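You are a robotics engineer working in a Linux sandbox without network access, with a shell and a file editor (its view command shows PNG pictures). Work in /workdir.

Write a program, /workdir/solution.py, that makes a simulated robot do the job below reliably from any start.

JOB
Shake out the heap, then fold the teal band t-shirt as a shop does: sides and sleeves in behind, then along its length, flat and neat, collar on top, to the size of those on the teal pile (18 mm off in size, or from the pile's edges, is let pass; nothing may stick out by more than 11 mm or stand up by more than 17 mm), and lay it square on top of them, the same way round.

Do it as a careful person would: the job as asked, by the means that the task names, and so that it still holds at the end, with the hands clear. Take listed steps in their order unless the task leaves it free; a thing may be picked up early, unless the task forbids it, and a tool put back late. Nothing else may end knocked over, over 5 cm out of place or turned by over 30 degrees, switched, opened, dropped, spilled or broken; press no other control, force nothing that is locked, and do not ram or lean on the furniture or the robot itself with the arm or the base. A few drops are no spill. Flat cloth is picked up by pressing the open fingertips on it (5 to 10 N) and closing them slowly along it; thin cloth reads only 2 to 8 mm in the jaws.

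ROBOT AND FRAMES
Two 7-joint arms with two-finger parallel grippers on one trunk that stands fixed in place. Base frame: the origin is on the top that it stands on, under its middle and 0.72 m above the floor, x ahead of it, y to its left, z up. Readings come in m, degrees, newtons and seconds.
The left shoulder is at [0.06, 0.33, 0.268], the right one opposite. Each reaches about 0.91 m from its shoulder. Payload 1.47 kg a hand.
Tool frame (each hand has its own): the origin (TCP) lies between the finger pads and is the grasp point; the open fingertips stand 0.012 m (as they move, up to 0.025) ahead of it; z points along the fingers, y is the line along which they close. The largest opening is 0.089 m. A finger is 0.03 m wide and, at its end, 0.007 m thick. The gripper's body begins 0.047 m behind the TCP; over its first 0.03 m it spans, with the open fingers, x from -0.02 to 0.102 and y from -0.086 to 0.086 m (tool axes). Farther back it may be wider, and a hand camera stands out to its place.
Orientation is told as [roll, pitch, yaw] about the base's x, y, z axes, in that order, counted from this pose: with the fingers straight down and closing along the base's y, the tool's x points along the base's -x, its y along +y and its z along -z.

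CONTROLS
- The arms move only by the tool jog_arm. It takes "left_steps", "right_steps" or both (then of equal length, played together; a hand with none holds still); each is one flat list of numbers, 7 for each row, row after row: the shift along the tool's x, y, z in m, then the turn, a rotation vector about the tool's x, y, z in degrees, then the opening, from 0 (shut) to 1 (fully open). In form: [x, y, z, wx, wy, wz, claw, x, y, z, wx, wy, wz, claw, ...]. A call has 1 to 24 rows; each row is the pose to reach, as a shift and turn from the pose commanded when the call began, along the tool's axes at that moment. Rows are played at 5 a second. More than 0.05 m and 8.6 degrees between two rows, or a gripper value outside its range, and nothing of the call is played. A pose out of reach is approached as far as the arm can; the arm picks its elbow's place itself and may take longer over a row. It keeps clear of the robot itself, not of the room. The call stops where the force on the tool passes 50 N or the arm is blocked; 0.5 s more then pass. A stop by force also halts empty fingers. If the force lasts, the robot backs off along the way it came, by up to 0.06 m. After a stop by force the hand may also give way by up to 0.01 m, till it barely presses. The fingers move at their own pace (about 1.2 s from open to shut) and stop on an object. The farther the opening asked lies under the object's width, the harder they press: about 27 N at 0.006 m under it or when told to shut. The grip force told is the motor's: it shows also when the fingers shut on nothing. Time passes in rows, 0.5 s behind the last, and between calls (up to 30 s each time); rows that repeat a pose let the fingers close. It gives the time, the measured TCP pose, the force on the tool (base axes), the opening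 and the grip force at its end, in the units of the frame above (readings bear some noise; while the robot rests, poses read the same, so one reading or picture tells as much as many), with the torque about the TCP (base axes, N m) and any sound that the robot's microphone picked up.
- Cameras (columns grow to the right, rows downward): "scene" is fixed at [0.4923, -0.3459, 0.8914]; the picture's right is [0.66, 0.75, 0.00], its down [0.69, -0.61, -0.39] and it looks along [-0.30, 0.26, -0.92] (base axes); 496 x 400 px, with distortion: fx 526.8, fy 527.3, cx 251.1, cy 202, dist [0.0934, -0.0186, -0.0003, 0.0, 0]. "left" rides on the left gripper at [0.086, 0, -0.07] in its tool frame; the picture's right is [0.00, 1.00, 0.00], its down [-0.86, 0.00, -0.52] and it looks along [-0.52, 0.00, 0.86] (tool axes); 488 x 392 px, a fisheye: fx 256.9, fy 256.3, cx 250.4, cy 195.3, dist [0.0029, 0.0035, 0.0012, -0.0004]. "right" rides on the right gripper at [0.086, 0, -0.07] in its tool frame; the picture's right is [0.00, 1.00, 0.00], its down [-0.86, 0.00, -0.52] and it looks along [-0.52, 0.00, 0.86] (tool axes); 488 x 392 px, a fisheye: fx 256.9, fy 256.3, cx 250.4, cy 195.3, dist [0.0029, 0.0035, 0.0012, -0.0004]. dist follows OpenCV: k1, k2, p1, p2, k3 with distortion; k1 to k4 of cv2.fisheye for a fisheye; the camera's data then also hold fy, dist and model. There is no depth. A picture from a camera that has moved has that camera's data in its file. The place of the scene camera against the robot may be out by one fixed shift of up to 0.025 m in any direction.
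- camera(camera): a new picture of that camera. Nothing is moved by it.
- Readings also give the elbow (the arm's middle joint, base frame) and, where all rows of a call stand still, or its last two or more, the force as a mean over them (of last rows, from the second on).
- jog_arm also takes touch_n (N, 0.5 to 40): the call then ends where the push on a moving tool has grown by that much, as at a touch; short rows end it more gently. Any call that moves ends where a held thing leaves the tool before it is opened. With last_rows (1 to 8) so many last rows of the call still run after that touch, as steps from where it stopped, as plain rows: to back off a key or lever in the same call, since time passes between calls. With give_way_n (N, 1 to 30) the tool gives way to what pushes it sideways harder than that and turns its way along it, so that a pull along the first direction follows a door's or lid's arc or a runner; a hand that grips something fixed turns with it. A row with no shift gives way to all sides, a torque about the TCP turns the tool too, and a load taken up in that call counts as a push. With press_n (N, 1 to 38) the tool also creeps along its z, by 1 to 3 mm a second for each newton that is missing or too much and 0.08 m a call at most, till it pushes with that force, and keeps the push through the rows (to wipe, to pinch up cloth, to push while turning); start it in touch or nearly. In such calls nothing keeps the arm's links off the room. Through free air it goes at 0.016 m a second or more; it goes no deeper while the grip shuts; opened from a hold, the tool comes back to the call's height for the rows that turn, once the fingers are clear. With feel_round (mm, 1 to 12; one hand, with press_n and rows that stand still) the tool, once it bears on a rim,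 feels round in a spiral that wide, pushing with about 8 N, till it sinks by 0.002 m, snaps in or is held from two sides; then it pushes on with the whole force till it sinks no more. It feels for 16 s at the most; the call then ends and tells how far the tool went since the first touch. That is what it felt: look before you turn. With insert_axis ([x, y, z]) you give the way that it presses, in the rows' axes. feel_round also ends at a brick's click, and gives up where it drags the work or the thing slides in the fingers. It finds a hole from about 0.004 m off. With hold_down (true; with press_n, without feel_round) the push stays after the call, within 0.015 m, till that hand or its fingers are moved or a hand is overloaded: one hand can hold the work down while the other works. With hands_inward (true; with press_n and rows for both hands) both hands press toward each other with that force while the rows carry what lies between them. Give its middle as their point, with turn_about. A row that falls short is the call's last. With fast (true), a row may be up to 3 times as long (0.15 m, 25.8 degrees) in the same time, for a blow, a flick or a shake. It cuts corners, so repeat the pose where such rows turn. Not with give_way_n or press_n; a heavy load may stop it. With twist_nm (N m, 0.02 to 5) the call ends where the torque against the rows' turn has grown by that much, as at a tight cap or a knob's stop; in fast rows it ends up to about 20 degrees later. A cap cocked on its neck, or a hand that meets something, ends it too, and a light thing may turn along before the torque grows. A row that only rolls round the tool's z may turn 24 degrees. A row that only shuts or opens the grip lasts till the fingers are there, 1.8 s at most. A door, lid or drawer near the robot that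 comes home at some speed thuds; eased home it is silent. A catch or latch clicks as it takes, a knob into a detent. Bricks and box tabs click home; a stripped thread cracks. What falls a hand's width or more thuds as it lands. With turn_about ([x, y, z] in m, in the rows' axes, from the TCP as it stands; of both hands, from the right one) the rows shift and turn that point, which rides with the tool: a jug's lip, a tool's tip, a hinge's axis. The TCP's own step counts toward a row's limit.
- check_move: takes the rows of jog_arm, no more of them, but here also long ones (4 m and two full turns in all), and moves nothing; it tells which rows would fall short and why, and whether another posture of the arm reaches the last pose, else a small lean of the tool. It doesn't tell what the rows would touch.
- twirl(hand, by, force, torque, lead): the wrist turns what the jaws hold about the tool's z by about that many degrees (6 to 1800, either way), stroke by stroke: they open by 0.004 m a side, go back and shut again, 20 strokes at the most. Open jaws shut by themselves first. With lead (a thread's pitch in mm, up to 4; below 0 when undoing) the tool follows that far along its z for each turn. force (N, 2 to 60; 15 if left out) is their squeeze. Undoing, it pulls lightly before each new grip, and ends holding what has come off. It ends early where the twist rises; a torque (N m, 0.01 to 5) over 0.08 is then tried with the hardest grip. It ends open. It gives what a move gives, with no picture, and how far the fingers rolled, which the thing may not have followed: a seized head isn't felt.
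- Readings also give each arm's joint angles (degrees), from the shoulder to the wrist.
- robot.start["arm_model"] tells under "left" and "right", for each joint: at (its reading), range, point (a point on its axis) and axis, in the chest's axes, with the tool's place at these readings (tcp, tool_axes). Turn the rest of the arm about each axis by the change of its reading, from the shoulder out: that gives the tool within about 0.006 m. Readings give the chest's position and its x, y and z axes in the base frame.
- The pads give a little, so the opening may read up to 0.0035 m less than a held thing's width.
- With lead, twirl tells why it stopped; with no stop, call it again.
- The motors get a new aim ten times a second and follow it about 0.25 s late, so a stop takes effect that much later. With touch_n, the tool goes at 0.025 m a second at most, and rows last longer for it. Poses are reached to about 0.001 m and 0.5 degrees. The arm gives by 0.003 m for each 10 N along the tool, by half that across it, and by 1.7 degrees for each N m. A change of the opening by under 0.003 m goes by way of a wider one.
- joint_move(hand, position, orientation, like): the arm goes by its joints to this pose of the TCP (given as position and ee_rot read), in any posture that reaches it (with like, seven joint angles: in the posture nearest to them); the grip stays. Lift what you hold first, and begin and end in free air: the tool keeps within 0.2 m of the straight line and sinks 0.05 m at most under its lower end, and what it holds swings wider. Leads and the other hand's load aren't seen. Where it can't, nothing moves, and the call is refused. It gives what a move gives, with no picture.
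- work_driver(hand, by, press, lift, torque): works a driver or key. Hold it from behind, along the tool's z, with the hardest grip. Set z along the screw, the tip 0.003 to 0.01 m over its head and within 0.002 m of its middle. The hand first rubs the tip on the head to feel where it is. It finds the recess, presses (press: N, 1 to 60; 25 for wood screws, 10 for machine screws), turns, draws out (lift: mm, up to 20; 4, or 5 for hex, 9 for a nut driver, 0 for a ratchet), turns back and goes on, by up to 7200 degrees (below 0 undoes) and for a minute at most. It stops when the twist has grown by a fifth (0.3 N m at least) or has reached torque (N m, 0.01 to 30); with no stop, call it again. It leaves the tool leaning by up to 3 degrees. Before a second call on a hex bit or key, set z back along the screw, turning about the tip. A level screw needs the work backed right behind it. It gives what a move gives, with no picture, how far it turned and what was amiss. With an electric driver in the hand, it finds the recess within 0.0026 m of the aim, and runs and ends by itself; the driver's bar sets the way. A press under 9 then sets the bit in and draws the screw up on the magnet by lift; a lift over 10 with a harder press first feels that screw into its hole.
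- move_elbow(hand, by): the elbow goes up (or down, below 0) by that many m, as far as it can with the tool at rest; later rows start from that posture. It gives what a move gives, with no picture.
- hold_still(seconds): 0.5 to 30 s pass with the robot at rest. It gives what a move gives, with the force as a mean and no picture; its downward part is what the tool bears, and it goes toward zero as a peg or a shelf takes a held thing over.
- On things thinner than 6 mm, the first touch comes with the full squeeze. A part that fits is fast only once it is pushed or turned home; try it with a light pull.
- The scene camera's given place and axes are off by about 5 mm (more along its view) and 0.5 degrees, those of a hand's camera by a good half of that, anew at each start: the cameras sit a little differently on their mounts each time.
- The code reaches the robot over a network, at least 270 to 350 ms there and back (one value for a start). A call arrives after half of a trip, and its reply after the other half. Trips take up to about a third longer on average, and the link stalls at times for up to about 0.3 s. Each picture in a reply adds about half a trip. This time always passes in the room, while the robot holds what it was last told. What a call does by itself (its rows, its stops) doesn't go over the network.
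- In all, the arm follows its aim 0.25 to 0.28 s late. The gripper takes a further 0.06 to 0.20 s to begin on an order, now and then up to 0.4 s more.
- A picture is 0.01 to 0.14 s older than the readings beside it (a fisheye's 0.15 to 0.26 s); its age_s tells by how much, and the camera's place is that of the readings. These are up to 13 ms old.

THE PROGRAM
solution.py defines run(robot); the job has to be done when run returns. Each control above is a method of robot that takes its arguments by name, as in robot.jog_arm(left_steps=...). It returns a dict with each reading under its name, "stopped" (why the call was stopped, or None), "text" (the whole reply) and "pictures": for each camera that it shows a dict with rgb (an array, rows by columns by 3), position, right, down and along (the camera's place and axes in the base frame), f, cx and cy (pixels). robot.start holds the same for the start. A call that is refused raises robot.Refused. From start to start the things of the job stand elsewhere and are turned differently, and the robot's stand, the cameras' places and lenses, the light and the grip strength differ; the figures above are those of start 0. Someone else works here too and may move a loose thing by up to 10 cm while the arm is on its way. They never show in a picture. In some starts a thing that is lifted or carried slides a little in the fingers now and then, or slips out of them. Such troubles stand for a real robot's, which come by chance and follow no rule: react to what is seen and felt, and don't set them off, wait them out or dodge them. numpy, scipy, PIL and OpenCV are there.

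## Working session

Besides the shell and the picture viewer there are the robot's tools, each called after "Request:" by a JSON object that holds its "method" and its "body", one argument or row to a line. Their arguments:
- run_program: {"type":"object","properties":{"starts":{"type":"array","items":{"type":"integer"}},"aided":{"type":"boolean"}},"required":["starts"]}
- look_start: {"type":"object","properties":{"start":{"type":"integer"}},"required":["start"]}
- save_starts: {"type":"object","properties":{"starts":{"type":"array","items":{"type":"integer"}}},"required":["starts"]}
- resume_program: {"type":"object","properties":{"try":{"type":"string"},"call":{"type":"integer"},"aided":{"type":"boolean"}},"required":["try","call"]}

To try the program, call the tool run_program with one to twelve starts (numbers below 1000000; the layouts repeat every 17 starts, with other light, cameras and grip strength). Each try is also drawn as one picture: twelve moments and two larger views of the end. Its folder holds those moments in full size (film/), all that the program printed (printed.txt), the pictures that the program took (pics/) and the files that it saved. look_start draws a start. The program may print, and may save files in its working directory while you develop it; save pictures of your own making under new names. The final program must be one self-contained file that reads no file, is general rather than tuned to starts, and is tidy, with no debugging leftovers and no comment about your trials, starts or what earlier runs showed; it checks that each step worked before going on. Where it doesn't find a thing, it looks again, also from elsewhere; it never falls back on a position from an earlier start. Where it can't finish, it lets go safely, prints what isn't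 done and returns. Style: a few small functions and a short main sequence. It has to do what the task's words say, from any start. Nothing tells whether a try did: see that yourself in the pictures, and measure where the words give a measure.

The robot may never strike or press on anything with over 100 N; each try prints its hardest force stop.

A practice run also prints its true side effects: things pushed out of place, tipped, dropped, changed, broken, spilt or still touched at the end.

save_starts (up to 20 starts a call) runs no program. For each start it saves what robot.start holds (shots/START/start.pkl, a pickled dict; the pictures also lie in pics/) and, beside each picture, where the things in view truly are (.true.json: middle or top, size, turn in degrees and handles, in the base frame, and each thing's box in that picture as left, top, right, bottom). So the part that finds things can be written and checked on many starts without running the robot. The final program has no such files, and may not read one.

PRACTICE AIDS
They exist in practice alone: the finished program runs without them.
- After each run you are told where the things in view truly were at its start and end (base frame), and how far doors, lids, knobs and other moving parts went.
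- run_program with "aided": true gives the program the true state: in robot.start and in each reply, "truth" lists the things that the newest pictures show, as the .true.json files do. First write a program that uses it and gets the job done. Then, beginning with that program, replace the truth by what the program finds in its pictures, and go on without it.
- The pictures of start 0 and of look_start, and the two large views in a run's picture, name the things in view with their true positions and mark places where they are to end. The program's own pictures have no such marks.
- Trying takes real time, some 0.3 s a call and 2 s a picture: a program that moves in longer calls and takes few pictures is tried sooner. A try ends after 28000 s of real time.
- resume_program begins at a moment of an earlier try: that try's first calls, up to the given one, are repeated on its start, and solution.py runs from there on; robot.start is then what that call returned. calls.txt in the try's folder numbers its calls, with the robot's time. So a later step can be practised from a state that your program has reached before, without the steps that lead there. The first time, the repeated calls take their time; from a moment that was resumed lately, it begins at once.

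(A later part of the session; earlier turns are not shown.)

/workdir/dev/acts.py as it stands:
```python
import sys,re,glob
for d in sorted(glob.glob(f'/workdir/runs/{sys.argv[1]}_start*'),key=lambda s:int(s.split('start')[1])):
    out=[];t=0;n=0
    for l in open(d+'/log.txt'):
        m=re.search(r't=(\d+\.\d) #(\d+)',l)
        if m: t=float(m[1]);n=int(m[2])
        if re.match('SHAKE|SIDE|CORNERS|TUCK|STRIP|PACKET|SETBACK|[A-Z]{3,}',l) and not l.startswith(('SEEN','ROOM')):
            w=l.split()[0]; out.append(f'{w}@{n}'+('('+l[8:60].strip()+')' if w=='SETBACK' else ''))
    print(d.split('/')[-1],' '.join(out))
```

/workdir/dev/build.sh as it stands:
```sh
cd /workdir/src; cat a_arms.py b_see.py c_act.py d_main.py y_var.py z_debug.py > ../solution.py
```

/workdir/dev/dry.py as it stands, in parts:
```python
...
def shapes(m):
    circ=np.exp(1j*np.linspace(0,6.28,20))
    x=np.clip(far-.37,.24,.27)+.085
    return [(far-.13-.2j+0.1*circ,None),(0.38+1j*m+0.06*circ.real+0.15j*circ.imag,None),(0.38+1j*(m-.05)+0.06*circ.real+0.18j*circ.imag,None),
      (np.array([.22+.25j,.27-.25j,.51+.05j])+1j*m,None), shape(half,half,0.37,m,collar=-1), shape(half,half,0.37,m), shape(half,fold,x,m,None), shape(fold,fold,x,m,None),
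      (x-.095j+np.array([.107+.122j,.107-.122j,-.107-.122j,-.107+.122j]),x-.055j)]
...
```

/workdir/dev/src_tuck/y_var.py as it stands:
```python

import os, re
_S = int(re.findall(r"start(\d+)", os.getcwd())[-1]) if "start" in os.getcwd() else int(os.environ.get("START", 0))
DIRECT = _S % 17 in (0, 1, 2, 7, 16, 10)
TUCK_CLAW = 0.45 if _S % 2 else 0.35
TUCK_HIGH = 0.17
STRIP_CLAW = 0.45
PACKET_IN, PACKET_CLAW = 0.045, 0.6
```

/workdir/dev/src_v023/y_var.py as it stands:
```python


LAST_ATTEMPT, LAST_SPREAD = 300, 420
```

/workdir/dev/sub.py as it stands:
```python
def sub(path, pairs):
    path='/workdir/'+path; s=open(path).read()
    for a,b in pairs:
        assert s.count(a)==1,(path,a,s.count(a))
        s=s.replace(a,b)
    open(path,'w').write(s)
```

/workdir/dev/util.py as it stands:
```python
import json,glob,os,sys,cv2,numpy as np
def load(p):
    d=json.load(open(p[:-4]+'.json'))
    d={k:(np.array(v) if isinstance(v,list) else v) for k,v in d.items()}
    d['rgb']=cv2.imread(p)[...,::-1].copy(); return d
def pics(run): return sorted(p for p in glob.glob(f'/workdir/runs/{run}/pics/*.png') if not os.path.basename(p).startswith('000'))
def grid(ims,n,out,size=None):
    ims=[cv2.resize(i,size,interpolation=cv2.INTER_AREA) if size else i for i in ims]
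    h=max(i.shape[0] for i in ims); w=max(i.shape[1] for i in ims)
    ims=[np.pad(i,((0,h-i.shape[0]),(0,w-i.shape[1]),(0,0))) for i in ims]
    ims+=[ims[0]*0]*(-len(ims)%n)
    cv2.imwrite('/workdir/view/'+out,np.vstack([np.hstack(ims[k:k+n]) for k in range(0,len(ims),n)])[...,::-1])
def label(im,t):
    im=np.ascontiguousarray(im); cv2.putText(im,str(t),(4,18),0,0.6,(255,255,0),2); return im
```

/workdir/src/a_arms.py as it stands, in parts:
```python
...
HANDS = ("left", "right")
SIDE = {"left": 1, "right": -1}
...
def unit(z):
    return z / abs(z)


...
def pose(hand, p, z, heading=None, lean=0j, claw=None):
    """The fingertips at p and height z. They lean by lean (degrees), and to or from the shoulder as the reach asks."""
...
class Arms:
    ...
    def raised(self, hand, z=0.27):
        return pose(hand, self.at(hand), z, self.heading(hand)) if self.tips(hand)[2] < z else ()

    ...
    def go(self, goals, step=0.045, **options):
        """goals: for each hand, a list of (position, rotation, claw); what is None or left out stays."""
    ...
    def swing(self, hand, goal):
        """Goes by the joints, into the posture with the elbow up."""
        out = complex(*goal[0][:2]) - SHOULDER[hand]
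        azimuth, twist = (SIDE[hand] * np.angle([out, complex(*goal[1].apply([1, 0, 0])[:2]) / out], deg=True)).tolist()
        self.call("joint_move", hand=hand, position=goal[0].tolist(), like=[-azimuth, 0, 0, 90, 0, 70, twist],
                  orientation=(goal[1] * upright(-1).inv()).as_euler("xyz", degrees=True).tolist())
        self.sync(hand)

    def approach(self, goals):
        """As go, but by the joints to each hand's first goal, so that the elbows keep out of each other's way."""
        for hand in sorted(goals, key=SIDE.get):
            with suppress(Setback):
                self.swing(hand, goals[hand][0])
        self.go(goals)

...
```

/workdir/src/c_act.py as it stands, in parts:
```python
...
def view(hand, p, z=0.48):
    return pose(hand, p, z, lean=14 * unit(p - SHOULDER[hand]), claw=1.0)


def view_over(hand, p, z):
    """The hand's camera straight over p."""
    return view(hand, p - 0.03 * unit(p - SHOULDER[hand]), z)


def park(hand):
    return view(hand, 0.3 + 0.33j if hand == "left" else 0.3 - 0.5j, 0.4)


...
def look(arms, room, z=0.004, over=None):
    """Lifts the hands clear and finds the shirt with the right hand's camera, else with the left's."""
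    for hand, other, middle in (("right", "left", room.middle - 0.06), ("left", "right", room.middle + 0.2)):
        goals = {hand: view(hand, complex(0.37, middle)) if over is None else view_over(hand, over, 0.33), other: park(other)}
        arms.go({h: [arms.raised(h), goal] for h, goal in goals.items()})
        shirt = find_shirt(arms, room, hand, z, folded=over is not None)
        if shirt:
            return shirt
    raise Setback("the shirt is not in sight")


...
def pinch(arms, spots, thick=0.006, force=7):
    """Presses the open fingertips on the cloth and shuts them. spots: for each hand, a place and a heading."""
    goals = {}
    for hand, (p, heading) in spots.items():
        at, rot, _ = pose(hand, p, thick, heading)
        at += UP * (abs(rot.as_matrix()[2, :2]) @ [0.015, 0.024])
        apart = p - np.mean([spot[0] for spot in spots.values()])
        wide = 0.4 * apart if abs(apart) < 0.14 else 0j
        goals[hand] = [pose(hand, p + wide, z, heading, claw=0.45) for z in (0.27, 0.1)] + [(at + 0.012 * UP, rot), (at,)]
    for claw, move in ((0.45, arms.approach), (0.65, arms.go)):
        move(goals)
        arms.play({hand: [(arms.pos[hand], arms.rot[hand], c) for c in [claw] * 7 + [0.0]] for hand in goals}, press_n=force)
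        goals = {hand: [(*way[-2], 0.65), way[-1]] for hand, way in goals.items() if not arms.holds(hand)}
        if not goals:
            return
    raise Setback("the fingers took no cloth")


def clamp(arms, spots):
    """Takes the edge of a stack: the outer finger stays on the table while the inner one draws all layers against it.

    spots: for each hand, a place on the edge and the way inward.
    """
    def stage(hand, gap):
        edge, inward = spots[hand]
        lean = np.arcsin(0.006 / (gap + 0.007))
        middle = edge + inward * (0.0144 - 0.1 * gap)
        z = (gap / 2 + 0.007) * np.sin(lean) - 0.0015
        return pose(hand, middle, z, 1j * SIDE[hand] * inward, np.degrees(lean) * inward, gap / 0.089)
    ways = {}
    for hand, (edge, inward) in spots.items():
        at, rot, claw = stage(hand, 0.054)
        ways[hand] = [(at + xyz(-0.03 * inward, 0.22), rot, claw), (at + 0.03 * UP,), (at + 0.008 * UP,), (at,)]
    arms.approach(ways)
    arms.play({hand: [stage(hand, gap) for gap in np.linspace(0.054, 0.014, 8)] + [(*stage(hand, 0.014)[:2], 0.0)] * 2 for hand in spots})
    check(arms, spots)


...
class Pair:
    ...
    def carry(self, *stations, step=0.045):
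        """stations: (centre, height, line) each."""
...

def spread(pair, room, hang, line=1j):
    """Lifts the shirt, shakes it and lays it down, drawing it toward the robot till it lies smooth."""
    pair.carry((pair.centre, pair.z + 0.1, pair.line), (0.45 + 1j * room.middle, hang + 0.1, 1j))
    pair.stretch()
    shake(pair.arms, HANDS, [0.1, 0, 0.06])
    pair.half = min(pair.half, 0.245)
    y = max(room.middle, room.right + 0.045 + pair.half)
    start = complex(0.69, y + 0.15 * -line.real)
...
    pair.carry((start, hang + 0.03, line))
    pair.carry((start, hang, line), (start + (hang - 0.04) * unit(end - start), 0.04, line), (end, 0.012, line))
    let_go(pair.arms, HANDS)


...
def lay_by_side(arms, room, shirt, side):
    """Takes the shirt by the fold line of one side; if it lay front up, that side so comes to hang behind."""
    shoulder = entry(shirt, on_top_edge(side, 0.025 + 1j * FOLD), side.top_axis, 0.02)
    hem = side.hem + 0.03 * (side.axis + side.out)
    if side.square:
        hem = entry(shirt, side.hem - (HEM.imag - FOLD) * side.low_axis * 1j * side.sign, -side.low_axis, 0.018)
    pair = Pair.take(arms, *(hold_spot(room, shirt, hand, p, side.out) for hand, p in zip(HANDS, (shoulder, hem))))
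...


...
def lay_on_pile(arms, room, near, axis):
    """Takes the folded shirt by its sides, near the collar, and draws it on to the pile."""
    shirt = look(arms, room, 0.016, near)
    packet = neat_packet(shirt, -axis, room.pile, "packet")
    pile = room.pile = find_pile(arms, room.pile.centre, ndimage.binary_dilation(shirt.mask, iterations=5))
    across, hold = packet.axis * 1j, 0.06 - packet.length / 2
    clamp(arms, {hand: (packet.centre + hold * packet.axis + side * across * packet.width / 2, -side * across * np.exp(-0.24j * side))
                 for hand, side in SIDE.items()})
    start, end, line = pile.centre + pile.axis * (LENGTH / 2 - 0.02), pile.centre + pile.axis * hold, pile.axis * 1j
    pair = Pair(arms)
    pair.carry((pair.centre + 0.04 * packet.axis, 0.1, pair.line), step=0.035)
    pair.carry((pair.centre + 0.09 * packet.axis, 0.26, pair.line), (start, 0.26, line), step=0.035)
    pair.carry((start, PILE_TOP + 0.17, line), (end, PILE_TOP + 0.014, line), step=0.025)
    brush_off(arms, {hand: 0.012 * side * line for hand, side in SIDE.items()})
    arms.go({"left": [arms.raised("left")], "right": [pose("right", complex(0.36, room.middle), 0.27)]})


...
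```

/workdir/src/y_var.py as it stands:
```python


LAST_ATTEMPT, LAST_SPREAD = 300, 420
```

```bash
cd /workdir; python3 - <<'E'
import sys; sys.path.insert(0,'dev')
from sub import sub
sub('src/c_act.py',[
("def spread(pair, room, hang, line=1j):","def spread(pair, room, hang):"),
('''    start = complex(0.69, y + 0.15 * -line.real)
    end = complex(np.clip(room.far - 0.37, 0.24, 0.27), y) + pair.half * line.real
    pair.carry((start, hang + 0.03, line))
    pair.carry((start, hang, line), (start + (hang - 0.04) * unit(end - start), 0.04, line), (end, 0.012, line))
''','''    start, end = complex(0.69, y), complex(np.clip(room.far - 0.38, 0.225, 0.27), y)
    pair.carry((start, hang + 0.03, 1j))
    pair.carry((start, hang, 1j), (start - hang + 0.04, 0.04, 1j), (end, 0.012, 1j))
'''),
("spread(pair, room, 0.355, 1j * np.exp(0.06j))","spread(pair, room, 0.355)"),
("np.exp(-0.24j * side)","np.exp(-0.27j * side)"),
('''        goals = {hand: view(hand, complex(0.37, middle)) if over is None else view_over(hand, over, 0.33), other: park(other)}
        arms.go({h: [arms.raised(h), goal] for h, goal in goals.items()})
''','''        arms.go({h: [arms.raised(h)] for h in HANDS})
        arms.approach({other: [park(other)], hand: [view(hand, complex(0.37, middle)) if over is None else view_over(hand, over, 0.33)]})
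'''),
('''    for hand, (p, heading) in spots.items():
        at, rot, _ = pose(hand, p, thick, heading)''','''    for hand, (p, heading) in reversed(spots.items()):
        at, rot, _ = pose(hand, p, thick, heading)'''),
('''    for hand, (edge, inward) in spots.items():
''','''    for hand, (edge, inward) in reversed(spots.items()):
'''),
])
sub('src/a_arms.py',[
('''        """As go, but by the joints to each hand's first goal, so that the elbows keep out of each other's way."""
        for hand in sorted(goals, key=SIDE.get):
            with suppress(Setback):
                self.swing(hand, goals[hand][0])
''','''        """As go, but one hand after the other goes to its first goal by the joints, so that the arms keep their posture."""
        for hand, way in goals.items():
            with suppress(Setback):
                self.swing(hand, way[0])
'''),
])
sub('dev/dry.py',[("x=np.clip(far-.37,.24,.27)+.085","x=np.clip(far-.38,.225,.27)+.105")])
E
sh dev/build.sh; for s in 0 4 9 11 5; do echo == $s; python3 dev/dry.py $s; done; python3 --version
```

```text
== 0
SHAKE call 2 t 3
CORNERS call 30 t 66
CORNERS call 41 t 89
SIDE call 52 t 113
FOLD call 63 t 136
STRIP beyond 0.0038 fill 1.002 call 69 t 147
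PACKET beyond 0.0000 fill 1.017 call 76 t 164
  !! J7 left 79 [ 85.  24. -12. 126. -24.  24. 170.]
PAT call 84 t 184
STACK beyond 0.0005 fill 1.008 call 88 t 199
DONE call 88 t 199
time 198.79999999999995
== 4
SHAKE call 2 t 3
CORNERS call 30 t 66
CORNERS call 41 t 90
SIDE call 52 t 114
FOLD call 63 t 136
STRIP beyond 0.0036 fill 0.999 call 69 t 148
PACKET beyond 0.0000 fill 1.017 call 76 t 165
  !! J7 left 79 [ 85.  24. -12. 126. -24.  24. 170.]
PAT call 84 t 185
STACK beyond 0.0002 fill 1.013 call 88 t 200
DONE call 88 t 200
time 199.99999999999994
== 9
SHAKE call 2 t 3
CORNERS call 30 t 66
CORNERS call 41 t 89
SIDE call 52 t 113
FOLD call 63 t 135
STRIP beyond 0.0035 fill 0.999 call 69 t 147
  !! arms close call 73 row 16 0.018 [ 0.3  -0.18  0.04] [ 0.45 -0.18  0.04]
  !! arms close call 74 row 0 0.018 [ 0.3  -0.18  0.04] [ 0.45 -0.18  0.04]
  !! arms close call 74 row 2 0.016 [ 0.3  -0.19  0.07] [ 0.45 -0.19  0.07]
PACKET beyond 0.0000 fill 1.017 call 76 t 163
PAT call 84 t 185
STACK beyond 0.0002 fill 1.013 call 88 t 200
DONE call 88 t 200
time 199.99999999999991
== 11
SHAKE call 2 t 3
CORNERS call 30 t 67
CORNERS call 41 t 90
SIDE call 52 t 114
FOLD call 63 t 136
STRIP beyond 0.0034 fill 1.000 call 69 t 148
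PACKET beyond 0.0000 fill 1.016 call 76 t 164
  !! J7 left 79 [ 85.  24. -12. 126. -24.  24. 170.]
PAT call 84 t 185
STACK beyond 0.0002 fill 1.013 call 88 t 200
DONE call 88 t 200
time 200.19999999999996
== 5
SHAKE call 2 t 3
CORNERS call 30 t 66
CORNERS call 41 t 89
SIDE call 52 t 113
FOLD call 63 t 135
STRIP beyond 0.0029 fill 0.999 call 69 t 148
PACKET beyond 0.0000 fill 1.017 call 76 t 164
PAT call 84 t 185
STACK beyond 0.0003 fill 1.012 call 88 t 199
DONE call 88 t 199
time 199.39999999999995
Python 3.13.15
```

```bash
cd /workdir; printf '\n\nLAST_ATTEMPT, LAST_SPREAD = 300, 460\n' > src/y_var.py; sh dev/build.sh; python3 dev/dry.py 16 | tail -3; cp -r src dev/src_v024
```

```text
STACK beyond 0.0003 fill 1.013 call 88 t 201
DONE call 88 t 201
time 200.99999999999997
```

Request:
{"method": "run_program", "body": {
  "starts": [68,69,70,72,73,74,75,77,78,79,82,84],
  "aided": true
}}

```text
start 68: the program ran to its end; ended at 312 s after 124 calls; force stops 0; side effects: none; picture: runs/024_start68/film.png
truly, at the start (base frame, m): teal band t-shirt middle [0.406, -0.232, 0.035], its own corners (two of the hem, then the upper outer ends) [[0.325, -0.228, 0.002], [0.401, -0.209, 0.001], [0.423, -0.33, 0.001], [0.344, -0.159, 0.003]], the middle of its top edge [0.499, -0.283, 0.002], 17% lying open; folded teal t-shirt middle [0.367, 0.268, 0.031], turned 93.0 degrees
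truly, at the end (base frame, m): teal band t-shirt middle [0.272, -0.153, 0.011], its own corners (two of the hem, then the upper outer ends) [[0.369, -0.16, 0.002], [0.234, -0.305, 0.036], [0.409, -0.318, 0.006], [0.24, 0.131, 0.001]], the middle of its top edge [0.378, -0.041, 0.002], 44% lying open; folded teal t-shirt middle [0.367, 0.268, 0.031], turned 93.0 degrees; folded teal t-shirt middle [0.368, 0.262, 0.01], turned 91.0 degrees
truly, parts that move: office chair seat turns from 0 (shut) to 90 (open) degrees: 0 at the start, 0 to 0 on the way, 0 at the end
Not done, the shirt is not neatly on the pile: the hands would come too near each other.

start 69: the program ran to its end; ended at 509 s after 191 calls; force stops 0; side effects: none; picture: runs/024_start69/film.png
truly, at the start (base frame, m): teal band t-shirt middle [0.527, -0.137, 0.035], its own corners (two of the hem, then the upper outer ends) [[0.448, -0.117, 0.002], [0.527, -0.114, 0.001], [0.523, -0.237, 0.001], [0.482, -0.054, 0.003]], the middle of its top edge [0.607, -0.206, 0.002], 17% lying open; folded teal t-shirt middle [0.412, 0.301, 0.031], turned 95.0 degrees; folded teal t-shirt middle [0.411, 0.294, 0.01], turned 93.0 degrees
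truly, at the end (base frame, m): teal band t-shirt middle [0.428, -0.098, 0.007], its own corners (two of the hem, then the upper outer ends) [[0.471, -0.239, 0.002], [0.307, -0.281, 0.017], [0.273, 0.102, 0.008], [0.672, -0.13, -0.031]], the middle of its top edge [0.506, 0.083, 0.008], 73% lying open; folded teal t-shirt middle [0.412, 0.301, 0.031], turned 95.0 degrees; folded teal t-shirt middle [0.411, 0.294, 0.01], turned 93.0 degrees
truly, parts that move: office chair seat turns from 0 (shut) to 90 (open) degrees: 0 at the start, 0 to 0 on the way, 0 at the end
Not done, the shirt is not neatly on the pile: the shirt does not come to lie flat.

start 70: the program ran to its end; ended at 418 s after 156 calls; force stops 0; side effects: none; picture: runs/024_start70/film.png
truly, at the start (base frame, m): teal band t-shirt middle [0.47, -0.147, 0.035], its own corners (two of the hem, then the upper outer ends) [[0.39, -0.135, 0.002], [0.467, -0.124, 0.001], [0.476, -0.247, 0.001], [0.417, -0.068, 0.003]], the middle of its top edge [0.557, -0.208, 0.002], 17% lying open
truly, at the end (base frame, m): teal band t-shirt middle [0.434, 0.241, 0.058], its own corners (two of the hem, then the upper outer ends) [[0.494, 0.388, 0.002], [0.339, 0.383, 0.036], [0.437, 0.163, 0.067], [0.442, 0.199, 0.048]], the middle of its top edge [0.35, 0.182, 0.043], 25% lying open; folded teal t-shirt middle [0.372, 0.265, 0.031], turned 75.0 degrees; folded teal t-shirt middle [0.373, 0.262, 0.01], turned 73.0 degrees
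truly, parts that move: office chair seat turns from 0 (shut) to 90 (open) degrees: 0 at the start, 0 to 0 on the way, 0 at the end
Not done, the shirt is not neatly on the pile: the shirt on the pile is not neat.

start 72: the program ran to its end; ended at 317 s after 121 calls; force stops 0; side effects: none; picture: runs/024_start72/film.png
truly, at the start (base frame, m): teal band t-shirt middle [0.409, -0.328, 0.035], its own corners (two of the hem, then the upper outer ends) [[0.338, -0.291, 0.002], [0.414, -0.306, 0.001], [0.383, -0.425, 0.001], [0.384, -0.237, 0.003]], the middle of its top edge [0.472, -0.414, 0.002], 17% lying open; folded teal t-shirt middle [0.358, 0.209, 0.031], turned 105.0 degrees; folded teal t-shirt middle [0.359, 0.2, 0.01], turned 102.0 degrees
truly, at the end (base frame, m): teal band t-shirt middle [0.314, 0.007, 0.015], its own corners (two of the hem, then the upper outer ends) [[0.371, -0.24, 0.011], [0.302, -0.243, 0.011], [0.358, 0.13, 0.038], [0.26, 0.102, 0.044]], the middle of its top edge [0.3, 0.212, 0.043], 51% lying open; folded teal t-shirt middle [0.356, 0.263, 0.031], turned 103.0 degrees; folded teal t-shirt middle [0.358, 0.215, 0.01], turned 102.0 degrees; yellow jack plug middle [0.292, 0.44, 0.007], turned 180.0 degrees; green jack plug middle [0.325, 0.44, 0.007], turned -180.0 degrees; yellow jack plug middle [0.258, 0.44, 0.007], turned -180.0 degrees; green jack plug middle [0.359, 0.44, 0.007], turned 180.0 degrees; red jack plug middle [0.392, 0.44, 0.007], turned -180.0 degrees
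Not done, the shirt is not neatly on the pile: the left hand fell short.

start 73: the program ran to its end; ended at 504 s after 194 calls; force stops 0; side effects: none; picture: runs/024_start73/film.png
truly, at the start (base frame, m): teal band t-shirt middle [0.525, -0.114, 0.035], its own corners (two of the hem, then the upper outer ends) [[0.448, -0.09, 0.002], [0.526, -0.091, 0.001], [0.516, -0.214, 0.001], [0.485, -0.029, 0.003]], the middle of its top edge [0.601, -0.188, 0.002], 17% lying open
truly, at the end (base frame, m): teal band t-shirt middle [0.368, -0.063, 0.015], its own corners (two of the hem, then the upper outer ends) [[0.386, -0.183, 0.002], [0.433, -0.221, 0.001], [0.313, 0.033, 0.02], [0.363, -0.078, 0.001]], the middle of its top edge [0.329, 0.126, 0.002], 35% lying open; folded teal t-shirt middle [0.417, 0.357, 0.031], turned 111.0 degrees; folded teal t-shirt middle [0.419, 0.35, 0.01], turned 108.0 degrees
truly, parts that move: office chair seat turns from 0 (shut) to 90 (open) degrees: 0 at the start, 0 to 0 on the way, 0 at the end
Not done, the shirt is not neatly on the pile: the left hand fell short.

start 74: the program ran to its end; ended at 326 s after 121 calls; force stops 0; side effects: none; picture: runs/024_start74/film.png
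truly, at the start (base frame, m): teal band t-shirt middle [0.498, -0.132, 0.035], its own corners (two of the hem, then the upper outer ends) [[0.417, -0.136, 0.002], [0.491, -0.11, 0.001], [0.524, -0.229, 0.001], [0.43, -0.065, 0.003]], the middle of its top edge [0.595, -0.175, 0.002], 17% lying open; folded teal t-shirt middle [0.423, 0.336, 0.031], turned 74.0 degrees; folded teal t-shirt middle [0.425, 0.334, 0.01], turned 71.0 degrees
truly, at the end (base frame, m): teal band t-shirt middle [0.372, -0.09, 0.011], its own corners (two of the hem, then the upper outer ends) [[0.422, -0.203, 0.01], [0.356, -0.205, 0.01], [0.419, -0.12, 0.013], [0.305, -0.101, 0.009]], the middle of its top edge [0.369, -0.201, 0.009], 28% lying open; folded teal t-shirt middle [0.423, 0.338, 0.031], turned 74.0 degrees; folded teal t-shirt middle [0.425, 0.334, 0.01], turned 71.0 degrees
truly, parts that move: office chair seat turns from 0 (shut) to 90 (open) degrees: 0 at the start, 0 to 0 on the way, 0 at the end
Not done, the shirt is not neatly on the pile: the left hand fell short.

start 75: the program ran to its end; ended at 557 s after 213 calls; force stops 0; side effects: none; picture: runs/024_start75/film.png
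truly, at the start (base frame, m): teal band t-shirt middle [0.576, -0.214, 0.035], its own corners (two of the hem, then the upper outer ends) [[0.497, -0.199, 0.002], [0.575, -0.191, 0.001], [0.579, -0.314, 0.001], [0.526, -0.134, 0.003]], the middle of its top edge [0.661, -0.279, 0.002], 17% lying open; folded teal t-shirt middle [0.455, 0.291, 0.031], turned 80.0 degrees; folded teal t-shirt middle [0.457, 0.294, 0.01], turned 78.0 degrees
truly, at the end (base frame, m): teal band t-shirt middle [0.498, 0.262, 0.057], its own corners (two of the hem, then the upper outer ends) [[0.407, 0.203, 0.043], [0.493, 0.157, 0.004], [0.531, 0.351, 0.042], [0.544, 0.286, 0.067]], the middle of its top edge [0.39, 0.288, 0.043], 25% lying open; folded teal t-shirt middle [0.455, 0.291, 0.031], turned 80.0 degrees; folded teal t-shirt middle [0.457, 0.294, 0.01], turned 78.0 degrees
Not done, the shirt is not neatly on the pile: the shirt on the pile is not neat.

start 77: the program ran to its end; ended at 419 s after 155 calls; force stops 0; side effects: none; picture: runs/024_start77/film.png
truly, at the start (base frame, m): teal band t-shirt middle [0.617, -0.155, 0.035], its own corners (two of the hem, then the upper outer ends) [[0.536, -0.16, 0.002], [0.609, -0.133, 0.001], [0.644, -0.251, 0.001], [0.548, -0.09, 0.003]], the middle of its top edge [0.714, -0.196, 0.002], 17% lying open
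truly, at the end (base frame, m): teal band t-shirt middle [0.36, -0.088, 0.014], its own corners (two of the hem, then the upper outer ends) [[0.403, -0.238, 0.014], [0.275, -0.209, 0.006], [0.404, -0.106, 0.028], [0.363, -0.056, 0.016]], the middle of its top edge [0.368, -0.19, 0.019], 30% lying open
truly, parts that move: office chair seat turns from 0 (shut) to 90 (open) degrees: 0 at the start, 0 to 0 on the way, 0 at the end
Not done, the shirt is not neatly on the pile: the packet does not show its front as the pile does.

start 78: the program ran to its end; ended at 330 s after 119 calls; force stops 0; side effects: none; picture: runs/024_start78/film.png
truly, at the start (base frame, m): teal band t-shirt middle [0.608, -0.146, 0.035], its own corners (two of the hem, then the upper outer ends) [[0.527, -0.15, 0.002], [0.601, -0.124, 0.001], [0.634, -0.243, 0.001], [0.54, -0.08, 0.003]], the middle of its top edge [0.705, -0.189, 0.002], 17% lying open
truly, at the end (base frame, m): teal band t-shirt middle [0.347, -0.083, 0.015], its own corners (two of the hem, then the upper outer ends) [[0.366, -0.206, 0.009], [0.306, -0.213, 0.006], [0.406, -0.106, 0.02], [0.345, -0.045, 0.021]], the middle of its top edge [0.363, -0.194, 0.016], 27% lying open
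truly, parts that move: office chair seat turns from 0 (shut) to 90 (open) degrees: 0 at the start, 0 to 0 on the way, 0 at the end
Not done, the shirt is not neatly on the pile: the left hand fell short.

start 79: the program ran to its end; ended at 396 s after 149 calls; force stops 0; side effects: none; picture: runs/024_start79/film.png
truly, at the start (base frame, m): teal band t-shirt middle [0.419, -0.175, 0.035], its own corners (two of the hem, then the upper outer ends) [[0.338, -0.171, 0.002], [0.414, -0.152, 0.001], [0.436, -0.273, 0.001], [0.357, -0.103, 0.003]], the middle of its top edge [0.512, -0.226, 0.002], 17% lying open
truly, at the end (base frame, m): teal band t-shirt middle [0.3, -0.048, 0.007], its own corners (two of the hem, then the upper outer ends) [[0.335, -0.292, 0.009], [0.271, -0.299, 0.007], [0.355, 0.082, 0.008], [0.316, 0.057, 0.027]], the middle of its top edge [0.299, 0.169, 0.002], 51% lying open; folded teal t-shirt middle [0.317, 0.296, 0.031], turned 74.0 degrees; folded teal t-shirt middle [0.319, 0.294, 0.01], turned 71.0 degrees
truly, parts that move: office chair seat turns from 0 (shut) to 90 (open) degrees: 0 at the start, 0 to 0 on the way, 0 at the end
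Not done, the shirt is not neatly on the pile: stopped in row 4 (right hand): the held thing left the tool; the commanded pose is now the measured one.

start 82: the program ran to its end; ended at 417 s after 151 calls; force stops 0; side effects: none; picture: runs/024_start82/film.png
truly, at the start (base frame, m): teal band t-shirt middle [0.628, -0.122, 0.035], its own corners (two of the hem, then the upper outer ends) [[0.548, -0.114, 0.002], [0.625, -0.1, 0.001], [0.64, -0.222, 0.001], [0.571, -0.047, 0.003]], the middle of its top edge [0.718, -0.179, 0.002], 17% lying open
truly, at the end (base frame, m): teal band t-shirt middle [0.356, -0.082, 0.013], its own corners (two of the hem, then the upper outer ends) [[0.384, -0.212, 0.01], [0.316, -0.211, 0.014], [0.401, -0.09, 0.027], [0.336, -0.039, 0.008]], the middle of its top edge [0.37, -0.187, 0.009], 27% lying open
truly, parts that move: office chair seat turns from 0 (shut) to 90 (open) degrees: 0 at the start, 0 to 0 on the way, 0 at the end
Not done, the shirt is not neatly on the pile: the left hand fell short.

start 84: the program ran to its end; ended at 504 s after 184 calls; force stops 0; side effects: none; picture: runs/024_start84/film.png
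truly, at the start (base frame, m): teal band t-shirt middle [0.338, -0.304, 0.035], its own corners (two of the hem, then the upper outer ends) [[0.266, -0.268, 0.002], [0.343, -0.282, 0.001], [0.313, -0.401, 0.001], [0.312, -0.213, 0.003]], the middle of its top edge [0.402, -0.389, 0.002], 17% lying open; folded teal t-shirt middle [0.319, 0.206, 0.031], turned 75.0 degrees; folded teal t-shirt middle [0.321, 0.204, 0.01], turned 72.0 degrees
truly, at the end (base frame, m): teal band t-shirt middle [0.348, -0.233, 0.009], its own corners (two of the hem, then the upper outer ends) [[0.251, -0.034, 0.002], [0.282, -0.262, 0.019], [0.381, -0.347, 0.001], [0.505, -0.043, 0.007]], the middle of its top edge [0.541, -0.29, 0.007], 56% lying open; folded teal t-shirt middle [0.319, 0.206, 0.031], turned 75.0 degrees; folded teal t-shirt middle [0.321, 0.204, 0.01], turned 72.0 degrees; green jack plug middle [0.31, 0.489, 0.007], turned 180.0 degrees
truly, parts that move: office chair seat turns from 0 (shut) to 90 (open) degrees: 0 at the start, 0 to 0 on the way, 0 at the end
Not done, the shirt is not neatly on the pile: the shirt does not come to lie flat.
```

```bash
cd /workdir; python3 dev/acts.py 024; ALL=1 python3 dev/fin.py 024 68 69 70 72 73 74 75 77 78 79 82 84
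```

```text
024_start68 SHAKE@6 SETBACK@31(the shirt hangs too short) ENDSHAKE@45 SIDE@86 CORNERS@102 CORNERS@118 SETBACK@118(the hands would come too near each other)
024_start69 SHAKE@6 CORNERS@46 CORNERS@62 SIDE@78 SIDE@94 SIDE@110 CORNERS@126 SIDE@142 SIDE@158 CORNERS@174 SETBACK@186(the shirt does not come to lie flat)
024_start70 SHAKE@6 CORNERS@46 CORNERS@62 CORNERS@78 SIDE@94 FOLD@110 STRIP@121 PACKET@133 PAT@145 STACK@150 SETBACK@150(the shirt on the pile is not neat)
024_start72 SHAKE@6 SIDE@48 SIDE@64 SIDE@80 FOLD@96 STRIP@107 SETBACK@115(the left hand fell short)
024_start73 SHAKE@6 ENDSHAKE@46 CORNERS@87 CORNERS@103 CORNERS@119 SIDE@135 SIDE@151 FOLD@167 STRIP@178 SETBACK@185(the left hand fell short)
024_start74 SHAKE@6 CORNERS@46 SIDE@62 SIDE@78 FOLD@94 STRIP@105 SETBACK@116(the left hand fell short)
024_start75 SHAKE@6 ENDSHAKE@46 CORNERS@87 CORNERS@103 CORNERS@119 CORNERS@135 SIDE@151 FOLD@167 STRIP@178 PACKET@190 PAT@202 STACK@207 SETBACK@207(the shirt on the pile is not neat)
024_start77 SHAKE@6 CORNERS@46 CORNERS@62 SIDE@78 SIDE@94 SIDE@110 FOLD@126 STRIP@137 PACKET@149 SETBACK@149(the packet does not show its front as the pile does)
024_start78 SHAKE@6 CORNERS@46 SIDE@62 SIDE@78 FOLD@94 STRIP@105 SETBACK@114(the left hand fell short)
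024_start79 SHAKE@6 CORNERS@46 CORNERS@62 CORNERS@78 SIDE@94 SIDE@110 FOLD@126 STRIP@137 SETBACK@143(stopped in row 4 (right hand): the held thing left t)
024_start82 SHAKE@6 CORNERS@46 SIDE@62 SIDE@78 SIDE@94 SIDE@110 FOLD@126 STRIP@137 SETBACK@146(the left hand fell short)
024_start84 SHAKE@6 ENDSHAKE@46 CORNERS@87 CORNERS@103 SIDE@119 CORNERS@135 CORNERS@151 CORNERS@167 SETBACK@179(the shirt does not come to lie flat)
```

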